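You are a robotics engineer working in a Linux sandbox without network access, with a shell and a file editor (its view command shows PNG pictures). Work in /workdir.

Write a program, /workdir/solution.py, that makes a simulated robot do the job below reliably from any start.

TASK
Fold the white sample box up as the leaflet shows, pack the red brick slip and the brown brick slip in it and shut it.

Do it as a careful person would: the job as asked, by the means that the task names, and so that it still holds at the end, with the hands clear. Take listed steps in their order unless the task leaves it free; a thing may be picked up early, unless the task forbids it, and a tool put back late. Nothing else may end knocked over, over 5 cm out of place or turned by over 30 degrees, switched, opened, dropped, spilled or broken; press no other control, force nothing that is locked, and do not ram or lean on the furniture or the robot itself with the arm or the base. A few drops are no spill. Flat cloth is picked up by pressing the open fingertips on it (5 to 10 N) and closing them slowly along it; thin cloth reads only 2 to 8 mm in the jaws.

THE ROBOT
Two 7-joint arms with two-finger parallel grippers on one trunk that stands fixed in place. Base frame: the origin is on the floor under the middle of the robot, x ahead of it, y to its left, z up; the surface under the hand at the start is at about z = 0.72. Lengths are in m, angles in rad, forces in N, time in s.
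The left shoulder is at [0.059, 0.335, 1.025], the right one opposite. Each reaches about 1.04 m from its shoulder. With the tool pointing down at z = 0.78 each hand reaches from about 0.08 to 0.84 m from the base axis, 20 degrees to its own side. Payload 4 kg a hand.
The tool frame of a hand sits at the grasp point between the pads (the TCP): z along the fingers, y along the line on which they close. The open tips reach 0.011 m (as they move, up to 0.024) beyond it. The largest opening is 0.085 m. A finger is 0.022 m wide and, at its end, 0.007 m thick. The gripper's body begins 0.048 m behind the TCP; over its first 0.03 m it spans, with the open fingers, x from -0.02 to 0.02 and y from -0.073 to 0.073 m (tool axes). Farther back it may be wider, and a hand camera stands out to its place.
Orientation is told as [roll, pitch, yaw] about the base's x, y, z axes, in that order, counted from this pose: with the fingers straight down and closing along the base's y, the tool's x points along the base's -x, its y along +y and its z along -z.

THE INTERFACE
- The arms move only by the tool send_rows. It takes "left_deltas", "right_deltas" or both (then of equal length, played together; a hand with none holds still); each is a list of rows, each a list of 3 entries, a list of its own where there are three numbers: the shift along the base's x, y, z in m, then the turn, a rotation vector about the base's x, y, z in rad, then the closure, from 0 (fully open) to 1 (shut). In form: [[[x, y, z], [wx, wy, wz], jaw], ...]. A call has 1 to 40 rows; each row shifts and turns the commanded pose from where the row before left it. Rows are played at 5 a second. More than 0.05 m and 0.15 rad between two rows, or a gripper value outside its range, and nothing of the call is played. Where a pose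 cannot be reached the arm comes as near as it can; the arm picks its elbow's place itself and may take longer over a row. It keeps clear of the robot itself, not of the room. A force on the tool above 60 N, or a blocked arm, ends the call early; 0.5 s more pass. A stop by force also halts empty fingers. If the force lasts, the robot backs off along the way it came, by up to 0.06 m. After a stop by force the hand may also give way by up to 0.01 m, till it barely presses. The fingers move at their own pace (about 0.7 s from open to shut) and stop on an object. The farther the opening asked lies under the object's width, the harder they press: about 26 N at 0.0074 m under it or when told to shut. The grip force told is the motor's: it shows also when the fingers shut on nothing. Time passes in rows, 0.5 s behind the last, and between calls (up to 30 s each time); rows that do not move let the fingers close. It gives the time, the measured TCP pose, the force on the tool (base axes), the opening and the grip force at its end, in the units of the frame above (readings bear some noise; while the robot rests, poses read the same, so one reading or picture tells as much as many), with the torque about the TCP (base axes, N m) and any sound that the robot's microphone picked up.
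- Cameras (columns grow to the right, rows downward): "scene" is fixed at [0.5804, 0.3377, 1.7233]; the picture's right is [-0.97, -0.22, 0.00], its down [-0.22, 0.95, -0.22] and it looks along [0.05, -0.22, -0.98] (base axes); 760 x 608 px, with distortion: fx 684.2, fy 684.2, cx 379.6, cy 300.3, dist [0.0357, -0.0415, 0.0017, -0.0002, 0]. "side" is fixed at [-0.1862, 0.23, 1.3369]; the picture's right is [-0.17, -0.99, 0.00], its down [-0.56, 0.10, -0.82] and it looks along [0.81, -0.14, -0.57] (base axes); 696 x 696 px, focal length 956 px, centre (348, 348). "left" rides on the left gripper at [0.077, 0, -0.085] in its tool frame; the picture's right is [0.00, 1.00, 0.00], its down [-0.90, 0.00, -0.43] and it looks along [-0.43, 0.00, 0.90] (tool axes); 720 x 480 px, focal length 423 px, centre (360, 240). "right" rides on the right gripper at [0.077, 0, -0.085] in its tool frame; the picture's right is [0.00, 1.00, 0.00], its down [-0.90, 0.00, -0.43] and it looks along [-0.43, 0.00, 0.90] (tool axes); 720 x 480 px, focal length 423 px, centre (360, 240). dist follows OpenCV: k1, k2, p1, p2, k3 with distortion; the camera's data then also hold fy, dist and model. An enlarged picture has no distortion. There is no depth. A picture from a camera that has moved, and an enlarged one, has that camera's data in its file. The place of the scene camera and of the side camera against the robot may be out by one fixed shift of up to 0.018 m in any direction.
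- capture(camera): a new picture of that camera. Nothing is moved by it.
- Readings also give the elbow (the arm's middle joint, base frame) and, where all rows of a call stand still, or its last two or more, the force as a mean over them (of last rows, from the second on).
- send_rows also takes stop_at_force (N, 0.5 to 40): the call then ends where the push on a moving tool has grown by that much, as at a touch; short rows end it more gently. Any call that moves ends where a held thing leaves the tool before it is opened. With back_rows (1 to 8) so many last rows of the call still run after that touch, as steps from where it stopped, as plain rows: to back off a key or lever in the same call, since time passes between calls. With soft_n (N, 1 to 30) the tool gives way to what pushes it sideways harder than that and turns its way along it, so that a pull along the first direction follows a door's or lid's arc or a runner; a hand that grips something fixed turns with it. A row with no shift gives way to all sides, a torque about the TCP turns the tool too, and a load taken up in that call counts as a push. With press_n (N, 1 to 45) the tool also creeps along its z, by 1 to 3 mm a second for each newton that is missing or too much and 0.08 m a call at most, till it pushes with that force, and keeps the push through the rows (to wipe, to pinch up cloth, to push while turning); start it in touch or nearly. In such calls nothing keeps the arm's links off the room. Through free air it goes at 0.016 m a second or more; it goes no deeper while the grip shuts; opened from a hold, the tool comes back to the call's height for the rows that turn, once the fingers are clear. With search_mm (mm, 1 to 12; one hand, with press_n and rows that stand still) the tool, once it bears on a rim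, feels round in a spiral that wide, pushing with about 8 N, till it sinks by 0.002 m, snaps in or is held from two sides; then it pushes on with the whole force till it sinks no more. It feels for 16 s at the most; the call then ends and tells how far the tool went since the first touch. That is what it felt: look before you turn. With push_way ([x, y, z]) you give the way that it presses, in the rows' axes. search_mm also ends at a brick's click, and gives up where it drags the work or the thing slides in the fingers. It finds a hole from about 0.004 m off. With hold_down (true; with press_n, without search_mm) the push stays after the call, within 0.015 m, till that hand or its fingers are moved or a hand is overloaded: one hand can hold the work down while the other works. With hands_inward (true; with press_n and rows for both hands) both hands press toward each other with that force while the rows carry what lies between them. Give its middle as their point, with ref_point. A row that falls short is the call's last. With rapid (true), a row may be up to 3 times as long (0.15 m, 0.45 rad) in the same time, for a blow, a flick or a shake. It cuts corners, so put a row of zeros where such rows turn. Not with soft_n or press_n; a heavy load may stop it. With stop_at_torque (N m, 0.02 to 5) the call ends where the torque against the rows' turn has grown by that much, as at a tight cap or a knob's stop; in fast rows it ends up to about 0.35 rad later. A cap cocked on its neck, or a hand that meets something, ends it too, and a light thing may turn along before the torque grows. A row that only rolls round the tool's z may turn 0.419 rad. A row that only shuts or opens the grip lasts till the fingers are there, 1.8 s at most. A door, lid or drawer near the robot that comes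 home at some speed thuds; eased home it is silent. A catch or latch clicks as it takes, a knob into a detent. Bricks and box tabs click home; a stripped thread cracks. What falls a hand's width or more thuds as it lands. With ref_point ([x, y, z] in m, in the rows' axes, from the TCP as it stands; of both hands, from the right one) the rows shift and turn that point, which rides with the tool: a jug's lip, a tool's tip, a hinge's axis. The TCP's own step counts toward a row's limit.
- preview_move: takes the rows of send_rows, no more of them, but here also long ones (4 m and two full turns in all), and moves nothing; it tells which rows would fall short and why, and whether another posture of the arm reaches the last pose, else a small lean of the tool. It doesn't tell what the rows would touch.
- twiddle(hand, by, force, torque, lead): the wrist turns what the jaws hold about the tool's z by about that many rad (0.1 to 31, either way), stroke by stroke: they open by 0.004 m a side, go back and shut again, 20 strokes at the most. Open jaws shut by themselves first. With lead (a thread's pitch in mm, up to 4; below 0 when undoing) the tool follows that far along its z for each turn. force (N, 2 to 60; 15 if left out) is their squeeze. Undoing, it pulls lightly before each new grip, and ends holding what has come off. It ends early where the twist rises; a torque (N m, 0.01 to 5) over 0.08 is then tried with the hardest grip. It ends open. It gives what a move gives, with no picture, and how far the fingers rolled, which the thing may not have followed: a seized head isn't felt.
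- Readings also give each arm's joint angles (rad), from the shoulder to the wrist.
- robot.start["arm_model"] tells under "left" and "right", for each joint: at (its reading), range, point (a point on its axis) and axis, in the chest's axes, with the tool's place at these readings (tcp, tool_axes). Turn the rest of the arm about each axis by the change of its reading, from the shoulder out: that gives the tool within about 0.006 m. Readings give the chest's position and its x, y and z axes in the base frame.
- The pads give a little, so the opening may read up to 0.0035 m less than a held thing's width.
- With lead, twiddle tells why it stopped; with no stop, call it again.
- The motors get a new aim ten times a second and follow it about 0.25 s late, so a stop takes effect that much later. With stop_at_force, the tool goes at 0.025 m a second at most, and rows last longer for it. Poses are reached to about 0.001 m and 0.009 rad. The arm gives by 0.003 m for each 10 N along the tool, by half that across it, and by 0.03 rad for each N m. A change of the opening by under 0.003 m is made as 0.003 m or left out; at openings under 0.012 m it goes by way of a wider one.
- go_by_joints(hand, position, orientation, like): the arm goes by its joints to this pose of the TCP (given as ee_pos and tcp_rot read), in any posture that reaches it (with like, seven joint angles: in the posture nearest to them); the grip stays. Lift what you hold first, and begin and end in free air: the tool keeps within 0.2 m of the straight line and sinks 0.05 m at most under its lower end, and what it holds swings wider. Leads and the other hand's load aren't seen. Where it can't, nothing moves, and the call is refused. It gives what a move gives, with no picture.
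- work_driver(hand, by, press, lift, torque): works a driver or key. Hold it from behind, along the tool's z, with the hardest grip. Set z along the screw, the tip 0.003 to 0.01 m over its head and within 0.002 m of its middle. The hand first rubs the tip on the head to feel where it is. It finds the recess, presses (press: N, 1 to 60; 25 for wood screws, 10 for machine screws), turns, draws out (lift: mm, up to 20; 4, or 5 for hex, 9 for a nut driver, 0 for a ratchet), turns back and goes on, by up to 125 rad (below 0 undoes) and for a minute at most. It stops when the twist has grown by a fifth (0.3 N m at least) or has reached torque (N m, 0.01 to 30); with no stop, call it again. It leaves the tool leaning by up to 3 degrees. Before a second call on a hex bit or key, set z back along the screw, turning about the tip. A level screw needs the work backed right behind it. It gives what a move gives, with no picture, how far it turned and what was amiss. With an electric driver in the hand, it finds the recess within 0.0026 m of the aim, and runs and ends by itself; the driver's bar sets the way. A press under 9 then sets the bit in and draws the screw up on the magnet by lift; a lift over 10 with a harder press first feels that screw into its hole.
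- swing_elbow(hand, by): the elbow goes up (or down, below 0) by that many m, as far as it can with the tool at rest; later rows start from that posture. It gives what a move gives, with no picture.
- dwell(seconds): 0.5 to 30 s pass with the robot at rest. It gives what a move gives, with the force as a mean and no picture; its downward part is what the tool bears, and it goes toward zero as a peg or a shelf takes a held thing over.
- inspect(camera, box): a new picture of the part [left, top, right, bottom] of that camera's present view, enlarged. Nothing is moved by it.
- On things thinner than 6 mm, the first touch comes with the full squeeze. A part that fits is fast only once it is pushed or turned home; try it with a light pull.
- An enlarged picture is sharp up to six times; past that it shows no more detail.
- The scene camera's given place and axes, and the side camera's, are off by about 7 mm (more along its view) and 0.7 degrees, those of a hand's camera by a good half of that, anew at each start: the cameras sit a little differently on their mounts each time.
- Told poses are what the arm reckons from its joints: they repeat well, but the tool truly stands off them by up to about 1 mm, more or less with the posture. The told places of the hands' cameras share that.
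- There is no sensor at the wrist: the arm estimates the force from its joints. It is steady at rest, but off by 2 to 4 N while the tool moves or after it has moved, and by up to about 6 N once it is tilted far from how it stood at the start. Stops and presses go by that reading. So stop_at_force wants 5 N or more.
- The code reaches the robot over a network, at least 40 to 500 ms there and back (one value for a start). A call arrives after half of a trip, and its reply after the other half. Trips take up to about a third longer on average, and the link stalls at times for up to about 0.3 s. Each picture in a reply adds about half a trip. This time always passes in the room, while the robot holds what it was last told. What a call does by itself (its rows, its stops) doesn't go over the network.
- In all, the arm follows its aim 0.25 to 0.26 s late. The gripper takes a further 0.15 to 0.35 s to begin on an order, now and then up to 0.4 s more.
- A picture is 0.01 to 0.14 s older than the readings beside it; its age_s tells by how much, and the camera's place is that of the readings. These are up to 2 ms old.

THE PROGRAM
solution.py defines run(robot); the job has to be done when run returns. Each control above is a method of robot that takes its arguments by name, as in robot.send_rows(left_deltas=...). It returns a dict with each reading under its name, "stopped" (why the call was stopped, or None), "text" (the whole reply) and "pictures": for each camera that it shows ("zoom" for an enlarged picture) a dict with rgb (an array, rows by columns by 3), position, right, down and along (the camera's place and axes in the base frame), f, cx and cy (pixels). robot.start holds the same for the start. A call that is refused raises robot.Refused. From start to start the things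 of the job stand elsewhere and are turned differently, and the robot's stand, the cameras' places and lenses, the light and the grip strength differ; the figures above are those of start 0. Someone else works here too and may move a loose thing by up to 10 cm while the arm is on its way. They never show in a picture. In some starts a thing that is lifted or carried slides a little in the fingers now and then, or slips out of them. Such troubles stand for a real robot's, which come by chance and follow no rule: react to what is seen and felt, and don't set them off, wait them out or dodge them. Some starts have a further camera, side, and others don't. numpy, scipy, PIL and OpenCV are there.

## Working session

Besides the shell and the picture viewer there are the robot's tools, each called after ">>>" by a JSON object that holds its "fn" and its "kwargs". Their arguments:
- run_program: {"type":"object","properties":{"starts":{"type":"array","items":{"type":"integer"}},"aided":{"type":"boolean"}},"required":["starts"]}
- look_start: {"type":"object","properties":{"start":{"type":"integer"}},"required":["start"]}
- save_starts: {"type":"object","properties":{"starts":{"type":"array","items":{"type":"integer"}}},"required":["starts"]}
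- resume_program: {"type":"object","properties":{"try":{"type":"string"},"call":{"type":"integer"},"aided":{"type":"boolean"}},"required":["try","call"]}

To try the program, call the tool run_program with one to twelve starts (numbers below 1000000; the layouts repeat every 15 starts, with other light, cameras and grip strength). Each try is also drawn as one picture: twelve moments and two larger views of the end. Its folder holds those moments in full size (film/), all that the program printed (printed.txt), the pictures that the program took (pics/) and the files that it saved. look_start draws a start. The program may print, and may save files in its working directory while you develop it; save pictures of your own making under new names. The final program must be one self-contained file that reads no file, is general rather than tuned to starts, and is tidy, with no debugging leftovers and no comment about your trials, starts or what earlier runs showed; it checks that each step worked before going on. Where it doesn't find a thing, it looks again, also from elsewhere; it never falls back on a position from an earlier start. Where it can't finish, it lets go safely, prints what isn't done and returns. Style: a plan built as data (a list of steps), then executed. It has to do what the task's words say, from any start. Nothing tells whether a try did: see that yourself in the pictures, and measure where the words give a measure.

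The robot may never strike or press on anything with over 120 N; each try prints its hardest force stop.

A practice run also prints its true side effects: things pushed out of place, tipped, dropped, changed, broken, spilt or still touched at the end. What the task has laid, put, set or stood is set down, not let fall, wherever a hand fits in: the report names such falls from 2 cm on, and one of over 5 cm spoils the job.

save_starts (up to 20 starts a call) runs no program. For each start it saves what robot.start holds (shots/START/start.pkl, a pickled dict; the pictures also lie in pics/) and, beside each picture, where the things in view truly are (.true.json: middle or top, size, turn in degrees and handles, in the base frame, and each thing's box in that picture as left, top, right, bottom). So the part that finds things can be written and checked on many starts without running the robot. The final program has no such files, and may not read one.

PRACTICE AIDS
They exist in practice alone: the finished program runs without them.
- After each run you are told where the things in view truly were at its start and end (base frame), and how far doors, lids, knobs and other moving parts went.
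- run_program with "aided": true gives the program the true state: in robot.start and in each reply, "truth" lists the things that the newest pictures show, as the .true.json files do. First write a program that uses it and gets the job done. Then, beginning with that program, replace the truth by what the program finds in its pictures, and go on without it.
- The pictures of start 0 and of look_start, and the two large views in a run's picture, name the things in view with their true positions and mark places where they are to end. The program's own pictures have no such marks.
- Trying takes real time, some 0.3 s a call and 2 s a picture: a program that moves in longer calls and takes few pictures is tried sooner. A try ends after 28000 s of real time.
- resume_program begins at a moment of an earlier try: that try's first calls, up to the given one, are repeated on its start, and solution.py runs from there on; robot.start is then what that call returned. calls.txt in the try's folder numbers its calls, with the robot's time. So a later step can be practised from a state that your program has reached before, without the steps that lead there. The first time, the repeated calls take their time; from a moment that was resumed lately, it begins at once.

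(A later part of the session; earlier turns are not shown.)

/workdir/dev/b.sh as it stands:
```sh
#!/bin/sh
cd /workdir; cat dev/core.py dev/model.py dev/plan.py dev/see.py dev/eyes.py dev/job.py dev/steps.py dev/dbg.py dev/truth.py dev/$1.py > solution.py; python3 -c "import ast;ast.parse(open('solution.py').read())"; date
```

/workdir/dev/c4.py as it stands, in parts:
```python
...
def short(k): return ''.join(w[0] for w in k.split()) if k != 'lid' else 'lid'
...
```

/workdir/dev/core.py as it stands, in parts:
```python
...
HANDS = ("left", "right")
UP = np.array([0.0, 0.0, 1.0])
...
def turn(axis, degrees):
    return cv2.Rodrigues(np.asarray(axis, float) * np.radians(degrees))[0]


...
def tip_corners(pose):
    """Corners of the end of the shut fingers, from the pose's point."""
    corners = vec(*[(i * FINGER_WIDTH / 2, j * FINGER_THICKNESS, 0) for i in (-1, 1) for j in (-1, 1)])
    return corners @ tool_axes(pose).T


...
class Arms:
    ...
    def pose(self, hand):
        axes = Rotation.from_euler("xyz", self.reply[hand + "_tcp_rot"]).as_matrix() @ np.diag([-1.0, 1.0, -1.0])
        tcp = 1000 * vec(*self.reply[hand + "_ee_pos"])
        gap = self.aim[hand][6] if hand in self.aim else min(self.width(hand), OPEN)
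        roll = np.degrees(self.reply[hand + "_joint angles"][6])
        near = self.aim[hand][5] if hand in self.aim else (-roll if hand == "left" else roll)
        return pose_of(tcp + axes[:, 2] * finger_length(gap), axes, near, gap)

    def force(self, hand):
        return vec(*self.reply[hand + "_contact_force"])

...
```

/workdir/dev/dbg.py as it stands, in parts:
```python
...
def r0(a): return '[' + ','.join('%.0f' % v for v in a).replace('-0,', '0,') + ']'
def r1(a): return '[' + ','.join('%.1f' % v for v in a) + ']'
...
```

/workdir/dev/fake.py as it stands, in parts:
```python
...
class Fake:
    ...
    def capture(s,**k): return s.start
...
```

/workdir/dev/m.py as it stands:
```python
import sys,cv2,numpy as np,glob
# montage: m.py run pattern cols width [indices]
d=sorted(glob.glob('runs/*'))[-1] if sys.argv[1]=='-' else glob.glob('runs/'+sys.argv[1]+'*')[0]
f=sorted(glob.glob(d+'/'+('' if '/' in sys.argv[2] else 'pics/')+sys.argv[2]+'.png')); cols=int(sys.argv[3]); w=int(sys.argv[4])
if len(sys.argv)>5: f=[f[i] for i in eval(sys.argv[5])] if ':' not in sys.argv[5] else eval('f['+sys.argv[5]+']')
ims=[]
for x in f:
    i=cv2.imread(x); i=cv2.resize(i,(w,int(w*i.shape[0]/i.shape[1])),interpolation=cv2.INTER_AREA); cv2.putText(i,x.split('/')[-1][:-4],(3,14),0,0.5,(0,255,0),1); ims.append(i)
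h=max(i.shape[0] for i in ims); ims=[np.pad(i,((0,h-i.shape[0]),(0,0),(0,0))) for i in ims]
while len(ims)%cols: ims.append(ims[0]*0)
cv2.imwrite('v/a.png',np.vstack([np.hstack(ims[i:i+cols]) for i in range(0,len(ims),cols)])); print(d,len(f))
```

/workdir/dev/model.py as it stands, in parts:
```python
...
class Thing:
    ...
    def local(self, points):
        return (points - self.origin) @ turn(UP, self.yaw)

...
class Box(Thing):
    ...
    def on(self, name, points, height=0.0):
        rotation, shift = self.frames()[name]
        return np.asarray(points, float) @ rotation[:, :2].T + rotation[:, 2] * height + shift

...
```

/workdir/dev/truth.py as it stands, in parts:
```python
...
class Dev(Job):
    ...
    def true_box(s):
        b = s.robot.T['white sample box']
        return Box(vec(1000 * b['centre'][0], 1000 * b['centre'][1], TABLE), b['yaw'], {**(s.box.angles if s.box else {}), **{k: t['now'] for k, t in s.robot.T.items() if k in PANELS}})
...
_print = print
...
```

View /workdir/v/a.png

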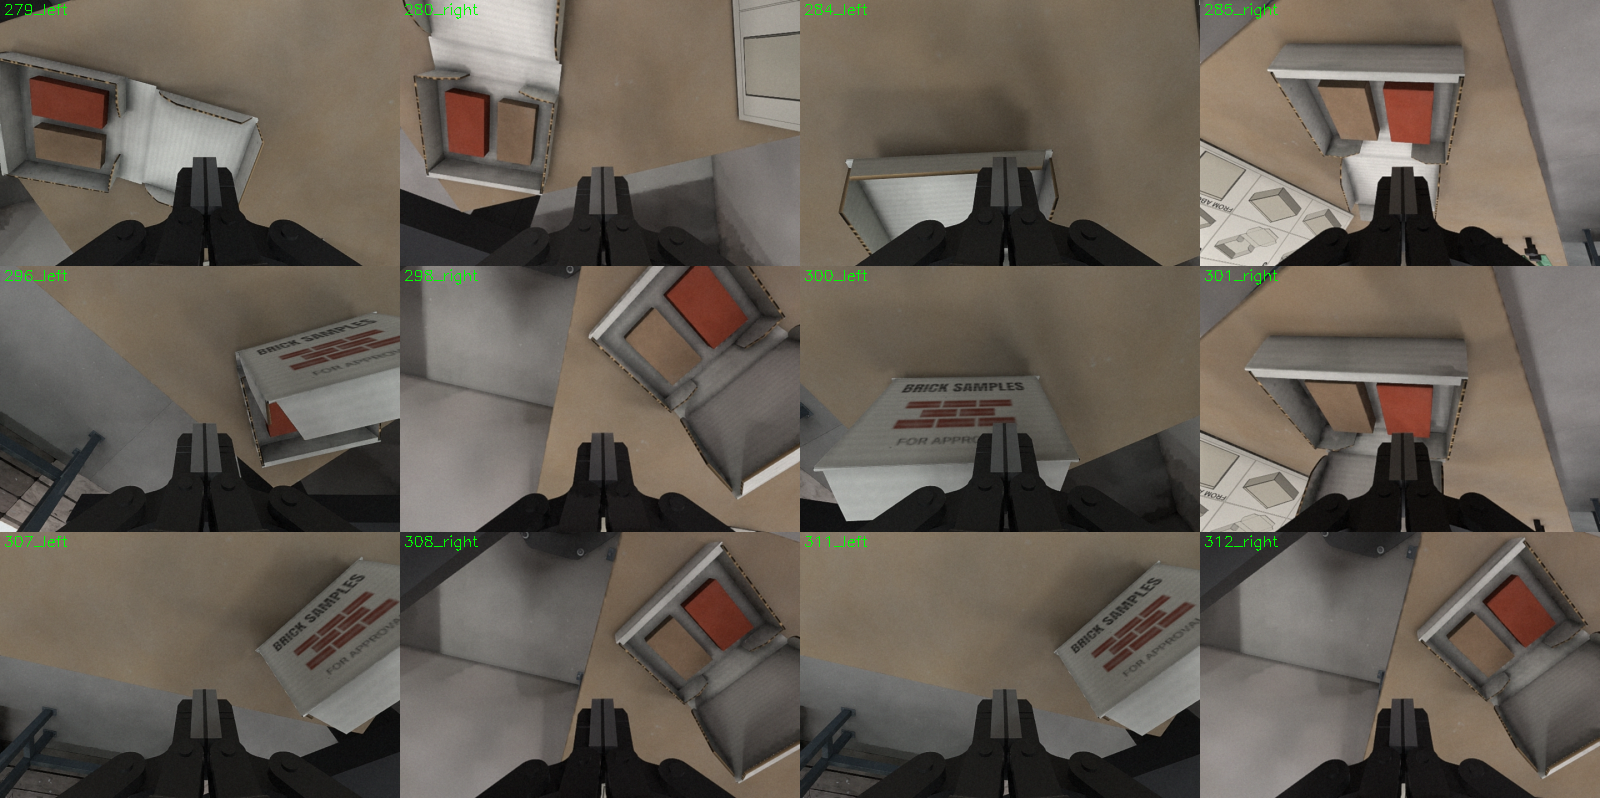

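>>> {"fn": "run_program", "kwargs": {"starts": [1022,1064,1043], "aided": true}}

```text
start 1022: the program ran to its end; ended at 577 s after 238 calls; force stops 0; side effects: none; picture: runs/074_start1022/film.png
truly, at the start (base frame, m): white sample box middle [0.596, 0.158, 0.721], turned -73.0 degrees; red brick slip middle [0.381, -0.023, 0.73], turned 143.0 degrees; white sample box inside top [0.598, 0.158, 0.723], turned -73.0 degrees; brown brick slip middle [0.522, -0.074, 0.73], turned 40.0 degrees; white sample box left front ear middle [0.475, 0.225, 0.721], turned to 0.0 degrees (shut 90.0, open 0.0); white sample box left side middle [0.566, 0.254, 0.721], turned to 0.0 degrees (shut 90.0, open 0.0); white sample box front wall middle [0.506, 0.129, 0.721], turned to -0.0 degrees (shut 90.0, open 0.0); white sample box wall top middle [0.485, 0.123, 0.721], turned to 0.0 degrees (shut 90.0, open 0.0); white sample box inner wall middle [0.463, 0.116, 0.721], turned to 0.0 degrees (shut 90.0, open 0.0); white sample box left back ear middle [0.654, 0.282, 0.721], turned to 0.0 degrees (shut 90.0, open 0.0); white sample box back wall middle [0.685, 0.186, 0.721], turned to -0.0 degrees (shut 90.0, open 0.0); white sample box right front ear middle [0.536, 0.033, 0.721], turned to 0.0 degrees (shut 90.0, open 0.0); white sample box right side middle [0.626, 0.061, 0.721], turned to 0.0 degrees (shut 90.0, open 0.0); white sample box left lid wing middle [0.745, 0.3, 0.721], turned to 0.0 degrees (shut 90.0, open 0.0); white sample box right back ear middle [0.715, 0.089, 0.721], turned to 0.0 degrees (shut 90.0, open 0.0); white sample box lid middle [0.77, 0.212, 0.721], turned to 0.0 degrees (shut 90.0, open 0.0)
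truly, at the end (base frame, m): white sample box middle [0.404, 0.069, 0.721], turned -73.0 degrees; red brick slip middle [0.4, 0.099, 0.733], turned -163.0 degrees; white sample box inside top [0.405, 0.07, 0.723], turned -73.0 degrees; brown brick slip middle [0.419, 0.041, 0.733], turned 17.0 degrees; white sample box wall top middle [0.335, 0.049, 0.761], turned to 85.4 degrees (shut 90.0, open 0.0); white sample box right front ear middle [0.352, -0.006, 0.741], turned to 89.5 degrees (shut 90.0, open 0.0); white sample box right lid wing middle [0.428, -0.003, 0.744], turned to 91.5 degrees (shut 90.0, open 0.0); white sample box right side middle [0.427, -0.009, 0.741], turned to 89.1 degrees (shut 90.0, open 0.0); white sample box left back ear middle [0.454, 0.147, 0.741], turned to 89.7 degrees (shut 90.0, open 0.0); white sample box lid middle [0.408, 0.071, 0.759], turned to 91.2 degrees (shut 90.0, open 0.0); white sample box inner wall middle [0.339, 0.05, 0.742], turned to 93.5 degrees (shut 90.0, open 0.0); white sample box lid flap middle [0.342, 0.051, 0.741], turned to 89.1 degrees (shut 90.0, open 0.0); white sample box front wall middle [0.332, 0.048, 0.741], turned to 89.2 degrees (shut 90.0, open 0.0); white sample box left lid wing middle [0.384, 0.143, 0.744], turned to 90.8 degrees (shut 90.0, open 0.0); white sample box left side middle [0.38, 0.148, 0.741], turned to 89.1 degrees (shut 90.0, open 0.0); white sample box back wall middle [0.474, 0.09, 0.741], turned to 90.4 degrees (shut 90.0, open 0.0)
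truly, parts that move: white sample box left front ear turns from 90 (shut) to 0 (open) degrees: 0 at the start, -77.9 to 146.8 on the way, 89.5 at the end; white sample box left side turns from 90 (shut) to 0 (open) degrees: 0 at the start, 0 to 161.1 on the way, 89.1 at the end; white sample box front wall turns from 90 (shut) to 0 (open) degrees: -0 at the start, -0.2 to 90.7 on the way, 89.2 at the end; white sample box wall top turns from 90 (shut) to 0 (open) degrees: 0 at the start, 0 to 89.8 on the way, 85.4 at the end; white sample box inner wall turns from 90 (shut) to 0 (open) degrees: 0 at the start, 0 to 127.6 on the way, 93.5 at the end; white sample box left back ear turns from 90 (shut) to 0 (open) degrees: 0 at the start, -77.9 to 159.8 on the way, 89.7 at the end; white sample box back wall turns from 90 (shut) to 0 (open) degrees: -0 at the start, -0.8 to 90.6 on the way, 90.4 at the end; white sample box right front ear turns from 90 (shut) to 0 (open) degrees: 0 at the start, -78.8 to 150.8 on the way, 89.5 at the end
left: []

start 1064: the program ran to its end; ended at 604 s after 287 calls; force stops 0; side effects: none; picture: runs/074_start1064/film.png
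truly, at the start (base frame, m): white sample box middle [0.623, 0.17, 0.721], turned -52.0 degrees; red brick slip middle [0.441, 0.029, 0.73], turned -149.0 degrees; white sample box inside top [0.625, 0.171, 0.723], turned -52.0 degrees; brown brick slip middle [0.747, -0.057, 0.73], turned 30.0 degrees; white sample box left side middle [0.561, 0.25, 0.721], turned to 0.0 degrees (shut 90.0, open 0.0); white sample box left back ear middle [0.635, 0.306, 0.721], turned to 0.0 degrees (shut 90.0, open 0.0); white sample box left front ear middle [0.486, 0.191, 0.721], turned to 0.0 degrees (shut 90.0, open 0.0); white sample box front wall middle [0.549, 0.112, 0.721], turned to -0.0 degrees (shut 90.0, open 0.0); white sample box back wall middle [0.697, 0.227, 0.721], turned to -0.0 degrees (shut 90.0, open 0.0); white sample box left lid wing middle [0.713, 0.356, 0.721], turned to 0.0 degrees (shut 90.0, open 0.0); white sample box wall top middle [0.531, 0.098, 0.721], turned to 0.0 degrees (shut 90.0, open 0.0); white sample box inner wall middle [0.513, 0.084, 0.721], turned to 0.0 degrees (shut 90.0, open 0.0); white sample box lid middle [0.767, 0.282, 0.721], turned to 0.0 degrees (shut 90.0, open 0.0); white sample box right side middle [0.685, 0.09, 0.721], turned to 0.0 degrees (shut 90.0, open 0.0); white sample box right back ear middle [0.759, 0.147, 0.721], turned to 0.0 degrees (shut 90.0, open 0.0); white sample box right front ear middle [0.61, 0.032, 0.721], turned to 0.0 degrees (shut 90.0, open 0.0)
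truly, at the end (base frame, m): white sample box middle [0.494, 0.017, 0.721], turned -41.0 degrees; red brick slip middle [0.468, 0.043, 0.733], turned -132.0 degrees; white sample box inside top [0.495, 0.018, 0.723], turned -41.0 degrees; brown brick slip middle [0.522, 0.001, 0.733], turned 49.0 degrees; white sample box wall top middle [0.448, -0.036, 0.761], turned to 86.9 degrees (shut 90.0, open 0.0); white sample box lid flap middle [0.453, -0.03, 0.748], turned to 86.8 degrees (shut 90.0, open 0.0); white sample box front wall middle [0.445, -0.039, 0.741], turned to 89.2 degrees (shut 90.0, open 0.0); white sample box inner wall middle [0.45, -0.034, 0.742], turned to 92.1 degrees (shut 90.0, open 0.0); white sample box left front ear middle [0.404, 0.002, 0.741], turned to 89.5 degrees (shut 90.0, open 0.0); white sample box lid middle [0.499, 0.022, 0.762], turned to 92.1 degrees (shut 90.0, open 0.0); white sample box right front ear middle [0.491, -0.074, 0.741], turned to 89.5 degrees (shut 90.0, open 0.0); white sample box left back ear middle [0.496, 0.11, 0.741], turned to 89.2 degrees (shut 90.0, open 0.0); white sample box left lid wing middle [0.439, 0.071, 0.747], turned to 89.5 degrees (shut 90.0, open 0.0); white sample box left side middle [0.433, 0.071, 0.741], turned to 89.3 degrees (shut 90.0, open 0.0); white sample box right lid wing middle [0.555, -0.03, 0.747], turned to 91.2 degrees (shut 90.0, open 0.0); white sample box back wall middle [0.544, 0.074, 0.741], turned to 86.6 degrees (shut 90.0, open 0.0)
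truly, parts that move: white sample box left side turns from 90 (shut) to 0 (open) degrees: 0 at the start, 0 to 161 on the way, 89.3 at the end; white sample box left back ear turns from 90 (shut) to 0 (open) degrees: 0 at the start, -77.2 to 163.3 on the way, 89.2 at the end; white sample box left front ear turns from 90 (shut) to 0 (open) degrees: 0 at the start, -77.3 to 150.9 on the way, 89.5 at the end; white sample box front wall turns from 90 (shut) to 0 (open) degrees: -0 at the start, -0.2 to 90.8 on the way, 89.2 at the end; white sample box back wall turns from 90 (shut) to 0 (open) degrees: -0 at the start, -0.8 to 90.6 on the way, 86.6 at the end; white sample box left lid wing turns from 90 (shut) to 0 (open) degrees: 0 at the start, 0 to 172 on the way, 89.5 at the end; white sample box wall top turns from 90 (shut) to 0 (open) degrees: 0 at the start, 0 to 91.3 on the way, 86.9 at the end; white sample box inner wall turns from 90 (shut) to 0 (open) degrees: 0 at the start, 0 to 128.4 on the way, 92.1 at the end
left: []

start 1043: the program ran to its end; ended at 605 s after 263 calls; force stops 0; side effects: none; picture: runs/074_start1043/film.png
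truly, at the start (base frame, m): white sample box middle [0.598, 0.118, 0.721], turned -68.0 degrees; red brick slip middle [0.431, 0.007, 0.73], turned -78.0 degrees; white sample box inside top [0.6, 0.119, 0.723], turned -68.0 degrees; brown brick slip middle [0.524, -0.139, 0.73], turned -172.0 degrees; white sample box left front ear middle [0.473, 0.177, 0.721], turned to 0.0 degrees (shut 90.0, open 0.0); white sample box left side middle [0.561, 0.212, 0.721], turned to 0.0 degrees (shut 90.0, open 0.0); white sample box front wall middle [0.511, 0.084, 0.721], turned to -0.0 degrees (shut 90.0, open 0.0); white sample box wall top middle [0.49, 0.075, 0.721], turned to 0.0 degrees (shut 90.0, open 0.0); white sample box inner wall middle [0.469, 0.067, 0.721], turned to 0.0 degrees (shut 90.0, open 0.0); white sample box left back ear middle [0.648, 0.246, 0.721], turned to 0.0 degrees (shut 90.0, open 0.0); white sample box back wall middle [0.686, 0.153, 0.721], turned to -0.0 degrees (shut 90.0, open 0.0); white sample box right front ear middle [0.547, -0.01, 0.721], turned to 0.0 degrees (shut 90.0, open 0.0); white sample box right side middle [0.635, 0.024, 0.721], turned to 0.0 degrees (shut 90.0, open 0.0); white sample box left lid wing middle [0.737, 0.271, 0.721], turned to 0.0 degrees (shut 90.0, open 0.0); white sample box right back ear middle [0.722, 0.058, 0.721], turned to 0.0 degrees (shut 90.0, open 0.0); white sample box lid middle [0.768, 0.185, 0.721], turned to 0.0 degrees (shut 90.0, open 0.0)
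truly, at the end (base frame, m): white sample box middle [0.449, -0.031, 0.721], turned -40.0 degrees; red brick slip middle [0.427, -0.002, 0.733], turned 48.0 degrees; white sample box inside top [0.451, -0.029, 0.723], turned -40.0 degrees; brown brick slip middle [0.478, -0.047, 0.733], turned -130.0 degrees; white sample box wall top middle [0.403, -0.085, 0.761], turned to 84.6 degrees (shut 90.0, open 0.0); white sample box lid flap middle [0.409, -0.078, 0.744], turned to 85.6 degrees (shut 90.0, open 0.0); white sample box front wall middle [0.401, -0.087, 0.741], turned to 89.2 degrees (shut 90.0, open 0.0); white sample box inner wall middle [0.406, -0.082, 0.742], turned to 94.3 degrees (shut 90.0, open 0.0); white sample box left front ear middle [0.36, -0.047, 0.741], turned to 89.5 degrees (shut 90.0, open 0.0); white sample box lid middle [0.454, -0.025, 0.76], turned to 93.7 degrees (shut 90.0, open 0.0); white sample box right front ear middle [0.447, -0.122, 0.741], turned to 89.5 degrees (shut 90.0, open 0.0); white sample box left back ear middle [0.45, 0.062, 0.741], turned to 89.2 degrees (shut 90.0, open 0.0); white sample box left lid wing middle [0.394, 0.023, 0.745], turned to 90.4 degrees (shut 90.0, open 0.0); white sample box left side middle [0.387, 0.022, 0.741], turned to 89.3 degrees (shut 90.0, open 0.0); white sample box back wall middle [0.498, 0.027, 0.741], turned to 86.8 degrees (shut 90.0, open 0.0); white sample box right lid wing middle [0.511, -0.076, 0.745], turned to 92.4 degrees (shut 90.0, open 0.0)
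truly, parts that move: white sample box left front ear turns from 90 (shut) to 0 (open) degrees: 0 at the start, -77.9 to 149.6 on the way, 89.5 at the end; white sample box left side turns from 90 (shut) to 0 (open) degrees: 0 at the start, 0 to 161.1 on the way, 89.3 at the end; white sample box front wall turns from 90 (shut) to 0 (open) degrees: -0 at the start, -0.2 to 90.7 on the way, 89.2 at the end; white sample box wall top turns from 90 (shut) to 0 (open) degrees: 0 at the start, 0 to 89.6 on the way, 84.6 at the end; white sample box inner wall turns from 90 (shut) to 0 (open) degrees: 0 at the start, 0 to 124.9 on the way, 94.3 at the end; white sample box left back ear turns from 90 (shut) to 0 (open) degrees: 0 at the start, -77.8 to 159.2 on the way, 89.2 at the end; white sample box back wall turns from 90 (shut) to 0 (open) degrees: -0 at the start, -0.7 to 90.6 on the way, 86.8 at the end; white sample box right front ear turns from 90 (shut) to 0 (open) degrees: 0 at the start, -78.9 to 153.3 on the way, 89.5 at the end
left: []
```

```bash
cd /workdir; for s in 1022 1064 1043; do echo "=== $s"; grep '!!' runs/074_start$s/log.txt; awk '/== crease the back wall/{f=1} f' runs/074_start$s/log.txt | grep -v "locate\|raise_elb" | cut -c1-190; done
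```

```text
=== 1022
!! left: []
== crease the back wall (call 208)
  share left [-20,251,9] [-5,7,107] hold [33,-4,25] [0,-12,-30] room 37
 #209 t=514 travel:1012 l[-20,251,99] F[1,0,1] w53 r[33,-4,94] F[0,2,-1] w0 room 106 
 #212 t=517 approach:1163 l[-20,250,42] F[0,0,3] w53 r[32,-5,37] F[0,1,0] w0  
 #213 t=519 take_hold:1211 l[-20,250,9] F[0,0,2] w53 r[33,-3,25] F[1,2,19] w0  
 #214 t=521 crease_back:1732 l[-21,251,10] F[1,3,3] w3 r[33,-4,25] F[0,2,19] w0  lf=94
 #215 t=526 crease_back:1733 l[-21,242,56] F[-1,4,4] w3 r[33,-4,25] F[0,2,19] w0  bw=8 lid=9 lf=91
 #216 t=528 crease_back:1735 l[-27,227,97] F[0,1,1] w51 r[33,-4,25] F[1,2,19] w0  lid=6 lf=66
 #217 t=529 release:1218 l[-27,227,96] F[0,1,1] w51 r[32,-3,37] F[0,0,0] w0  
 #218 t=533 travel:1012 l[-102,172,211] F[0,1,3] w0 r[137,99,210] F[-2,1,0] w0 room 95 
LOOK t=533 box[404,70,-73] err[1.8,-1.7] 0.4 wt=86-60 bw=8+1 lid=6-3 red[-28,3] e5 brown[32,3] e5
== shut the lid (call 220)
  share left [30,258,17] [-1,6,17] hold [-45,-73,44] [-29,0,195] room 29
 #221 t=543 travel:1012 l[30,273,95] F[-1,1,2] w0 r[-46,-73,135] F[-2,1,2] w0 room 55 
  [222] right hand out of reach, approached as far as the arm can: row 1
 #225 t=547 approach:1163 l[30,273,17] F[0,0,3] w0 r[-46,-73,56] F[-2,0,1] w0  
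 #226 t=549 take_hold:1211 l[30,272,17] F[1,1,2] w0 r[-44,-72,42] F[-2,0,19] w0  
 #228 t=559 shut_lid:1786 l[29,24,65] F[0,2,8] w0 r[-45,-73,42] F[-3,-1,19] w0  rbe=90 bw=90 lid=68 lf=63
 #229 t=561 shut_lid:1788 l[30,24,64] F[0,3,6] w0 r[-45,-75,42] F[-1,-2,20] w0  lf=91
 #230 t=562 shut_lid:1789 l[29,15,51] F[1,5,5] w0 r[-45,-75,42] F[-1,-2,19] w0  lid=81 lf=98
 #231 t=565 shut_lid:1794 l[29,13,49] F[1,3,3] w0 r[-45,-145,102] F[-3,0,-0] w0  lbe=90 lid=83 lf=94
 #232 t=567 shut_lid:1796 l[29,-16,40] F[1,3,4] w0 r[-44,-144,102] F[-2,1,-0] w0  lid=91 lf=89
 #233 t=568 shut_lid:1797 l[29,-15,47] F[0,0,1] w0 r[-44,-144,102] F[-2,1,-0] w0  
 #234 t=570 shut_lid:1798 l[29,-14,108] F[0,0,1] w0 r[-44,-144,102] F[-2,1,-0] w0  
  [235] right hand out of reach, approached as far as the arm can: row 1
 #236 t=576 travel:1012 l[-119,101,210] F[1,1,3] w0 r[92,-58,210] F[-1,1,2] w0 room 43 
LOOK t=576 box[404,69,-73] err[-1.6,-2.3] -0.0 rbe=90-7 lbe=90-4 wt=85-59 iw=94-5 bw=90+1 lid=91-1 lf=89+1 red[-25,3] e5 brown[34,4] e5
!! left: []
=== 1064
!! left: []
== crease the back wall (call 256)
  share left [-20,251,9] [-8,3,-41] hold [32,-4,28] [11,-19,-30] room 35
 #257 t=552 travel:1012 l[-20,252,98] F[1,0,-1] w52 r[32,-4,94] F[1,0,0] w0 room 101 
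  [258] left hand out of reach, approached as far as the arm can: row 1
 #261 t=555 approach:1163 l[-20,252,43] F[1,0,-1] w52 r[32,-4,40] F[2,1,1] w0  
 #262 t=556 take_hold:1211 l[-20,250,8] F[2,-1,0] w52 r[32,-4,27] F[1,1,20] w0  
 #263 t=558 crease_back:1732 l[-21,250,10] F[1,2,2] w3 r[32,-4,27] F[1,1,19] w0  lf=93
 #264 t=562 crease_back:1733 l[-21,243,54] F[-1,-1,1] w3 r[32,-4,27] F[1,1,20] w0  bw=13
 #265 t=564 crease_back:1735 l[-27,228,96] F[1,2,-2] w50 r[32,-4,27] F[1,1,20] w0  lf=68
 #266 t=566 release:1218 l[-27,229,96] F[1,2,-2] w50 r[32,-5,39] F[1,0,-0] w0  
 #267 t=568 travel:1012 l[-15,232,210] F[1,0,0] w0 r[15,-75,211] F[0,0,-1] w0 room 113 
  [268] right hand out of reach, approached as far as the arm can: row 1
LOOK t=570 box[495,17,-42] err[-0.5,-0.6] 0.6 wt=87-8 iw=92+7 bw=12+0 red[-37,1] e2 brown[32,8] e1
== shut the lid (call 270)
  share left [-30,258,16] [1,1,49] hold [45,-74,46] [1,-36,-125] room 51
 #271 t=576 travel:1012 l[-30,272,95] F[1,1,2] w0 r[45,-74,137] F[1,0,0] w0 room 113 
 #274 t=578 approach:1163 l[-30,272,17] F[1,2,-1] w0 r[45,-74,57] F[2,1,1] w0  
 #275 t=579 take_hold:1211 l[-31,271,16] F[1,2,0] w0 r[45,-73,42] F[1,-1,15] w0  
 #277 t=589 shut_lid:1786 l[-30,25,65] F[-1,3,9] w0 r[45,-74,42] F[1,-2,14] w0  bw=90 lid=68
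 #278 t=590 shut_lid:1788 l[-30,24,63] F[2,3,6] w0 r[45,-76,42] F[0,-5,16] w0  lbe=90 lf=93
 #279 t=592 shut_lid:1789 l[-30,14,50] F[2,4,4] w0 r[45,-76,42] F[0,-4,16] w0  lid=83 lf=96
 #280 t=594 shut_lid:1794 l[-30,13,49] F[1,1,1] w0 r[45,-146,102] F[1,1,-1] w0  rbe=90 lf=94
 #281 t=596 shut_lid:1796 l[-31,-15,39] F[1,3,2] w0 r[45,-146,102] F[1,1,-1] w0  lid=92 lf=88
 #282 t=597 shut_lid:1797 l[-31,-15,47] F[-1,-1,-1] w0 r[45,-146,102] F[1,1,-1] w0  bw=87
 #283 t=599 shut_lid:1798 l[-30,-15,107] F[1,0,-2] w0 r[45,-146,102] F[1,1,-1] w0  
  [284] right hand out of reach, approached as far as the arm can: row 1
 #285 t=604 travel:1012 l[-128,119,210] F[0,0,-2] w0 r[-8,-109,210] F[1,0,0] w0 room 81 
LOOK t=604 box[494,17,-41] err[-2.7,-0.2] 0.4 rbe=90-2 wt=87-8 iw=92+7 bw=87+1 lid=92-2 lf=87+3 red[-34,1] e2 brown[35,8] e2
!! left: []
=== 1043
!! left: []
== crease the back wall (call 234)
  share left [-20,251,9] [-8,3,-41] hold [34,-10,28] [11,-19,-30] room 39
 #235 t=549 travel:1012 l[-19,251,98] F[3,-1,0] w52 r[34,-9,95] F[0,1,-1] w0 room 121 
 #238 t=551 approach:1163 l[-20,251,43] F[3,2,0] w52 r[34,-10,39] F[-1,1,1] w0  
 #239 t=553 take_hold:1211 l[-20,251,9] F[3,1,-1] w52 r[33,-9,27] F[0,2,19] w0  
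 #240 t=555 crease_back:1732 l[-19,252,11] F[3,2,0] w3 r[34,-10,27] F[0,3,19] w0  lf=93
 #241 t=560 crease_back:1733 l[-20,243,54] F[5,1,0] w3 r[34,-10,27] F[0,2,20] w0  bw=11 lid=4
 #242 t=562 crease_back:1735 l[-26,229,97] F[3,0,-1] w50 r[34,-10,27] F[0,3,19] w0  lf=66
 #243 t=563 release:1218 l[-26,229,97] F[3,0,-1] w50 r[33,-10,39] F[0,1,-2] w0  
 #244 t=566 travel:1012 l[-15,231,210] F[3,-1,-0] w0 r[15,-75,210] F[0,1,-0] w0 room 111 
LOOK t=566 box[450,-30,-41] err[0.3,-1.9] 0.1 bw=11+2 red[-37,7] e2 brown[32,6] e1
== shut the lid (call 246)
  share left [-30,258,16] [1,1,49] hold [45,-74,46] [2,-36,-125] room 51
 #247 t=574 travel:1012 l[-30,273,95] F[3,1,0] w0 r[45,-74,137] F[-2,2,0] w0 room 87 
 #250 t=576 approach:1163 l[-30,273,17] F[4,0,-0] w0 r[45,-74,58] F[-1,1,-1] w0  
 #251 t=578 take_hold:1211 l[-30,272,16] F[3,0,0] w0 r[44,-73,43] F[-2,0,14] w0  
 #253 t=588 shut_lid:1786 l[-31,24,66] F[1,4,8] w0 r[45,-74,42] F[-1,-2,13] w0  lbe=90 bw=90 lid=68 Y=-31
 #254 t=590 shut_lid:1788 l[-30,23,63] F[4,2,3] w0 r[45,-77,42] F[-3,-5,13] w0  lid=71 lf=92
 #255 t=591 shut_lid:1789 l[-31,13,48] F[2,0,2] w0 r[45,-77,42] F[-3,-4,13] w0  lid=85 lf=95
 #256 t=594 shut_lid:1794 l[-31,13,49] F[2,-1,1] w0 r[45,-146,104] F[0,2,-2] w0  lf=93
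 #257 t=596 shut_lid:1796 l[-31,-15,39] F[2,3,2] w0 r[45,-146,103] F[0,2,-2] w0  lid=92 lf=88
 #258 t=597 shut_lid:1797 l[-31,-15,48] F[3,0,-2] w0 r[45,-146,103] F[0,2,-2] w0  bw=87 lf=86
 #259 t=599 shut_lid:1798 l[-31,-15,108] F[3,1,-1] w0 r[45,-146,103] F[0,2,-2] w0  
  [260] right hand out of reach, approached as far as the arm can: row 1
 #261 t=604 travel:1012 l[-127,118,210] F[3,-1,-1] w0 r[-10,-109,210] F[0,0,-0] w0 room 83 
LOOK t=604 box[449,-31,-40] err[-1.4,-1.0] -0.4 lbe=89-7 bw=87-1 lid=94-2 lf=86+4 red[-35,8] e1 brown[34,7] e1
!! left: []
```

```bash
cd /workdir; cat > dev/pr.py <<'EOF'
def run(robot):
    J = Dev(robot); A = J.arms
    for c in ('scene', 'side', 'left', 'right'):
        J.robot.capture(camera=c)
    t = J.true_box(); B = turn(UP, t.yaw)
    _print('box', r1([*t.origin[:2], t.yaw]), ' '.join('%s=%.1f' % (short(k), v) for k, v in t.angles.items() if k in J.robot.T))
    for h in HANDS:
        p = A.pose(h); _print(h, r1(t.local(p[:3])), 'lean', r0(np.r_[p[3:5], 0] @ B), 'yaw %.0f' % p[5], 'F', r0(A.force(h) @ B), 'corners', *[r1(t.local(p[:3] + c)) for c in tip_corners(p)])
    _print('flap end', r1(t.local(t.on('lid flap', (0, 281)))), 'hinge', r1(t.local(t.on('lid flap', (0, 251.2)))), 'inner top', r1(t.local(t.on('inner wall', (0, -120)))))
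EOF
dev/b.sh pr; tail -32 runs/073_start1043/calls.txt | tr '\n' ';'
```

```text
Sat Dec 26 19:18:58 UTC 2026
237 541.3 s send_rows;238 542.5 s swing_elbow;239 542.8 s capture;240 543.2 s capture;241 544.9 s send_rows;242 546.5 s send_rows;243 555.3 s send_rows;244 556.3 s send_rows;245 558.3 s send_rows;246 559.9 s send_rows;247 564.2 s send_rows;248 566.2 s send_rows;249 567.5 s swing_elbow;250 571.0 s send_rows;251 571.4 s capture;252 571.8 s capture;253 580.3 s send_rows;254 580.6 s capture;255 581.1 s capture;256 582.5 s send_rows;257 584.1 s send_rows;258 588.0 s send_rows;259 590.0 s send_rows;260 591.5 s send_rows;261 594.0 s send_rows;262 596.2 s send_rows;263 597.6 s send_rows;264 599.4 s send_rows;265 600.7 s swing_elbow;266 604.5 s send_rows;267 604.8 s capture;268 605.1 s capture;
```

>>> {"fn": "resume_program", "kwargs": {"try": "073_start1022", "call": 252, "aided": true}}

```text
start 1022: the program ran to its end; ended at 618 s after 4 calls; force stops 0; side effects: samples roll is still touched; samples lid is still touched; samples flap is still touched; picture: runs/075_start1022/film.png
truly, at the start (base frame, m): white sample box middle [0.596, 0.158, 0.721], turned -73.0 degrees; red brick slip middle [0.381, -0.023, 0.73], turned 143.0 degrees; white sample box inside top [0.598, 0.158, 0.723], turned -73.0 degrees; brown brick slip middle [0.522, -0.074, 0.73], turned 40.0 degrees; white sample box left front ear middle [0.475, 0.225, 0.721], turned to 0.0 degrees (shut 90.0, open 0.0); white sample box left side middle [0.566, 0.254, 0.721], turned to 0.0 degrees (shut 90.0, open 0.0); white sample box front wall middle [0.506, 0.129, 0.721], turned to -0.0 degrees (shut 90.0, open 0.0); white sample box wall top middle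 [0.485, 0.123, 0.721], turned to 0.0 degrees (shut 90.0, open 0.0); white sample box inner wall middle [0.463, 0.116, 0.721], turned to 0.0 degrees (shut 90.0, open 0.0); white sample box left back ear middle [0.654, 0.282, 0.721], turned to 0.0 degrees (shut 90.0, open 0.0); white sample box back wall middle [0.685, 0.186, 0.721], turned to -0.0 degrees (shut 90.0, open 0.0); white sample box right front ear middle [0.536, 0.033, 0.721], turned to 0.0 degrees (shut 90.0, open 0.0); white sample box right side middle [0.626, 0.061, 0.721], turned to 0.0 degrees (shut 90.0, open 0.0); white sample box left lid wing middle [0.745, 0.3, 0.721], turned to 0.0 degrees (shut 90.0, open 0.0); white sample box right back ear middle [0.715, 0.089, 0.721], turned to 0.0 degrees (shut 90.0, open 0.0); white sample box lid middle [0.77, 0.212, 0.721], turned to 0.0 degrees (shut 90.0, open 0.0)
truly, at the end (base frame, m): white sample box middle [0.404, 0.068, 0.721], turned -73.0 degrees; white sample box lid middle [0.41, 0.07, 0.776], turned to 76.5 degrees (shut 90.0, open 0.0); white sample box lid flap middle [0.344, 0.05, 0.776], turned to 96.1 degrees (shut 90.0, open 0.0); white sample box wall top middle [0.337, 0.048, 0.761], turned to 86.2 degrees (shut 90.0, open 0.0); white sample box front wall middle [0.333, 0.047, 0.741], turned to 90.7 degrees (shut 90.0, open 0.0); white sample box right lid wing middle [0.426, -0.005, 0.762], turned to 91.5 degrees (shut 90.0, open 0.0); white sample box inner wall middle [0.34, 0.049, 0.742], turned to 93.0 degrees (shut 90.0, open 0.0); white sample box right side middle [0.427, -0.01, 0.741], turned to 89.0 degrees (shut 90.0, open 0.0); white sample box right back ear middle [0.489, 0.032, 0.741], turned to 90.2 degrees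 (shut 90.0, open 0.0); white sample box back wall middle [0.474, 0.09, 0.741], turned to 90.7 degrees (shut 90.0, open 0.0); white sample box left lid wing middle [0.382, 0.142, 0.762], turned to 91.1 degrees (shut 90.0, open 0.0); white sample box left side middle [0.38, 0.147, 0.741], turned to 88.9 degrees (shut 90.0, open 0.0); leaflet middle [0.806, -0.144, 0.853], turned -134.0 degrees
truly, parts that move: white sample box left front ear turns from 90 (shut) to 0 (open) degrees: 0 at the start, -77.9 to 148.6 on the way, 90 at the end; white sample box left side turns from 90 (shut) to 0 (open) degrees: 0 at the start, 0 to 161.1 on the way, 88.9 at the end; white sample box front wall turns from 90 (shut) to 0 (open) degrees: -0 at the start, -0.1 to 90.8 on the way, 90.7 at the end; white sample box wall top turns from 90 (shut) to 0 (open) degrees: 0 at the start, 0 to 89.9 on the way, 86.2 at the end; white sample box inner wall turns from 90 (shut) to 0 (open) degrees: 0 at the start, 0 to 128.4 on the way, 93 at the end; white sample box left back ear turns from 90 (shut) to 0 (open) degrees: 0 at the start, -77.9 to 161.1 on the way, 83.9 at the end; white sample box back wall turns from 90 (shut) to 0 (open) degrees: -0 at the start, -0.9 to 90.7 on the way, 90.7 at the end; white sample box right front ear turns from 90 (shut) to 0 (open) degrees: 0 at the start, -78.9 to 150.8 on the way, 89.5 at the end
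box [404.0,68.0,-73.0] rs=89.0 ls=88.9 lfe=90.0 rbe=90.2 fw=90.7 wt=86.2 iw=93.0 bw=90.7 lid=76.5 rlw=91.5 llw=91.1 lf=96.1
left [31.1,17.2,55.9] lean [-6,0,0] yaw 18 F [-2,9,15] corners [24.2,6.1,55.2] [38.1,6.3,56.7] [24.0,28.1,55.0] [37.9,28.3,56.6]
right [-42.8,-76.7,41.5] lean [-8,-7,0] yaw 197 F [0,-4,18] corners [-36.1,-65.8,43.7] [-50.0,-65.8,41.8] [-35.7,-87.6,41.1] [-49.6,-87.6,39.3]
flap end [-0.0,-64.5,41.7] hinge [-0.0,-61.0,71.3] inner top [0.0,-66.8,41.2]
```

>>> {"fn": "resume_program", "kwargs": {"try": "073_start1022", "call": 264, "aided": true}}

```text
start 1022: the program ran to its end; ended at 645 s after 4 calls; force stops 1, the hardest at 60 N; side effects: samples roll is still touched; samples lid is still touched; samples flap is still touched; picture: runs/076_start1022/film.png
truly, at the start (base frame, m): white sample box middle [0.596, 0.158, 0.721], turned -73.0 degrees; red brick slip middle [0.381, -0.023, 0.73], turned 143.0 degrees; white sample box inside top [0.598, 0.158, 0.723], turned -73.0 degrees; brown brick slip middle [0.522, -0.074, 0.73], turned 40.0 degrees; white sample box left front ear middle [0.475, 0.225, 0.721], turned to 0.0 degrees (shut 90.0, open 0.0); white sample box left side middle [0.566, 0.254, 0.721], turned to 0.0 degrees (shut 90.0, open 0.0); white sample box front wall middle [0.506, 0.129, 0.721], turned to -0.0 degrees (shut 90.0, open 0.0); white sample box wall top middle [0.485, 0.123, 0.721], turned to 0.0 degrees (shut 90.0, open 0.0); white sample box inner wall middle [0.463, 0.116, 0.721], turned to 0.0 degrees (shut 90.0, open 0.0); white sample box left back ear middle [0.654, 0.282, 0.721], turned to 0.0 degrees (shut 90.0, open 0.0); white sample box back wall middle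 [0.685, 0.186, 0.721], turned to -0.0 degrees (shut 90.0, open 0.0); white sample box right front ear middle [0.536, 0.033, 0.721], turned to 0.0 degrees (shut 90.0, open 0.0); white sample box right side middle [0.626, 0.061, 0.721], turned to 0.0 degrees (shut 90.0, open 0.0); white sample box left lid wing middle [0.745, 0.3, 0.721], turned to 0.0 degrees (shut 90.0, open 0.0); white sample box right back ear middle [0.715, 0.089, 0.721], turned to 0.0 degrees (shut 90.0, open 0.0); white sample box lid middle [0.77, 0.212, 0.721], turned to 0.0 degrees (shut 90.0, open 0.0)
truly, at the end (base frame, m): white sample box middle [0.405, 0.068, 0.721], turned -74.0 degrees; red brick slip middle [0.401, 0.104, 0.733], turned -164.0 degrees; brown brick slip middle [0.42, 0.039, 0.733], turned 16.0 degrees; white sample box lid middle [0.416, 0.072, 0.784], turned to 74.8 degrees (shut 90.0, open 0.0); white sample box wall top middle [0.336, 0.048, 0.761], turned to 85.6 degrees (shut 90.0, open 0.0); white sample box lid flap middle [0.343, 0.05, 0.798], turned to 57.3 degrees (shut 90.0, open 0.0); white sample box front wall middle [0.333, 0.047, 0.741], turned to 89.2 degrees (shut 90.0, open 0.0); white sample box right lid wing middle [0.431, -0.004, 0.771], turned to 91.3 degrees (shut 90.0, open 0.0); white sample box inner wall middle [0.34, 0.049, 0.742], turned to 93.3 degrees (shut 90.0, open 0.0); white sample box right side middle [0.427, -0.01, 0.741], turned to 89.6 degrees (shut 90.0, open 0.0); white sample box right back ear middle [0.489, 0.031, 0.741], turned to 89.1 degrees (shut 90.0, open 0.0); white sample box back wall middle [0.477, 0.089, 0.741], turned to 85.4 degrees (shut 90.0, open 0.0); white sample box left lid wing middle [0.388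, 0.143, 0.771], turned to 91.1 degrees (shut 90.0, open 0.0); white sample box left side middle [0.382, 0.147, 0.741], turned to 89.6 degrees (shut 90.0, open 0.0); white sample box left back ear middle [0.456, 0.145, 0.741], turned to 89.1 degrees (shut 90.0, open 0.0); leaflet middle [0.806, -0.144, 0.853], turned -134.0 degrees
truly, parts that move: white sample box left front ear turns from 90 (shut) to 0 (open) degrees: 0 at the start, 0 to 0 on the way, 0 at the end; white sample box left side turns from 90 (shut) to 0 (open) degrees: 0 at the start, 0 to 89.6 on the way, 89.6 at the end; white sample box front wall turns from 90 (shut) to 0 (open) degrees: -0 at the start, -0 to 90.7 on the way, 89.2 at the end; white sample box wall top turns from 90 (shut) to 0 (open) degrees: 0 at the start, 0 to 86.2 on the way, 85.6 at the end; white sample box inner wall turns from 90 (shut) to 0 (open) degrees: 0 at the start, 0 to 93.3 on the way, 93.3 at the end; white sample box left back ear turns from 90 (shut) to 0 (open) degrees: 0 at the start, 0 to 89.1 on the way, 89.1 at the end; white sample box back wall turns from 90 (shut) to 0 (open) degrees: -0 at the start, -0 to 90.7 on the way, 85.4 at the end; white sample box right front ear turns from 90 (shut) to 0 (open) degrees: 0 at the start, 0 to 0 on the way, 0 at the end
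box [405.0,68.0,-74.0] rs=89.6 ls=89.6 rbe=89.1 lbe=89.1 fw=89.2 wt=85.6 iw=93.3 bw=85.3 lid=74.8 rlw=91.3 llw=91.1 lf=57.3
left [28.9,19.3,65.4] lean [-2,2,0] yaw 17 F [2,2,4] corners [22.1,8.2,65.5] [36.1,8.4,66.1] [21.8,30.2,64.8] [35.8,30.4,65.4]
right [-43.2,-75.8,41.7] lean [-7,-28,0] yaw 195 F [0,-1,1] corners [-36.5,-66.5,47.7] [-50.4,-65.8,46.1] [-36.1,-85.8,37.3] [-50.0,-85.2,35.7]
flap end [-0.0,-76.2,69.4] hinge [-0.0,-52.5,87.5] inner top [0.0,-67.9,41.4]
```

```bash
cd /workdir; ls runs/076_start1022/pics; python3 dev/m.py 076 '*' 2 700 '-4:'
```

```text
309_scene.json
309_scene.png
310_side.json
310_side.png
311_left.json
311_left.png
312_right.json
312_right.png
runs/076_start1022 4
```

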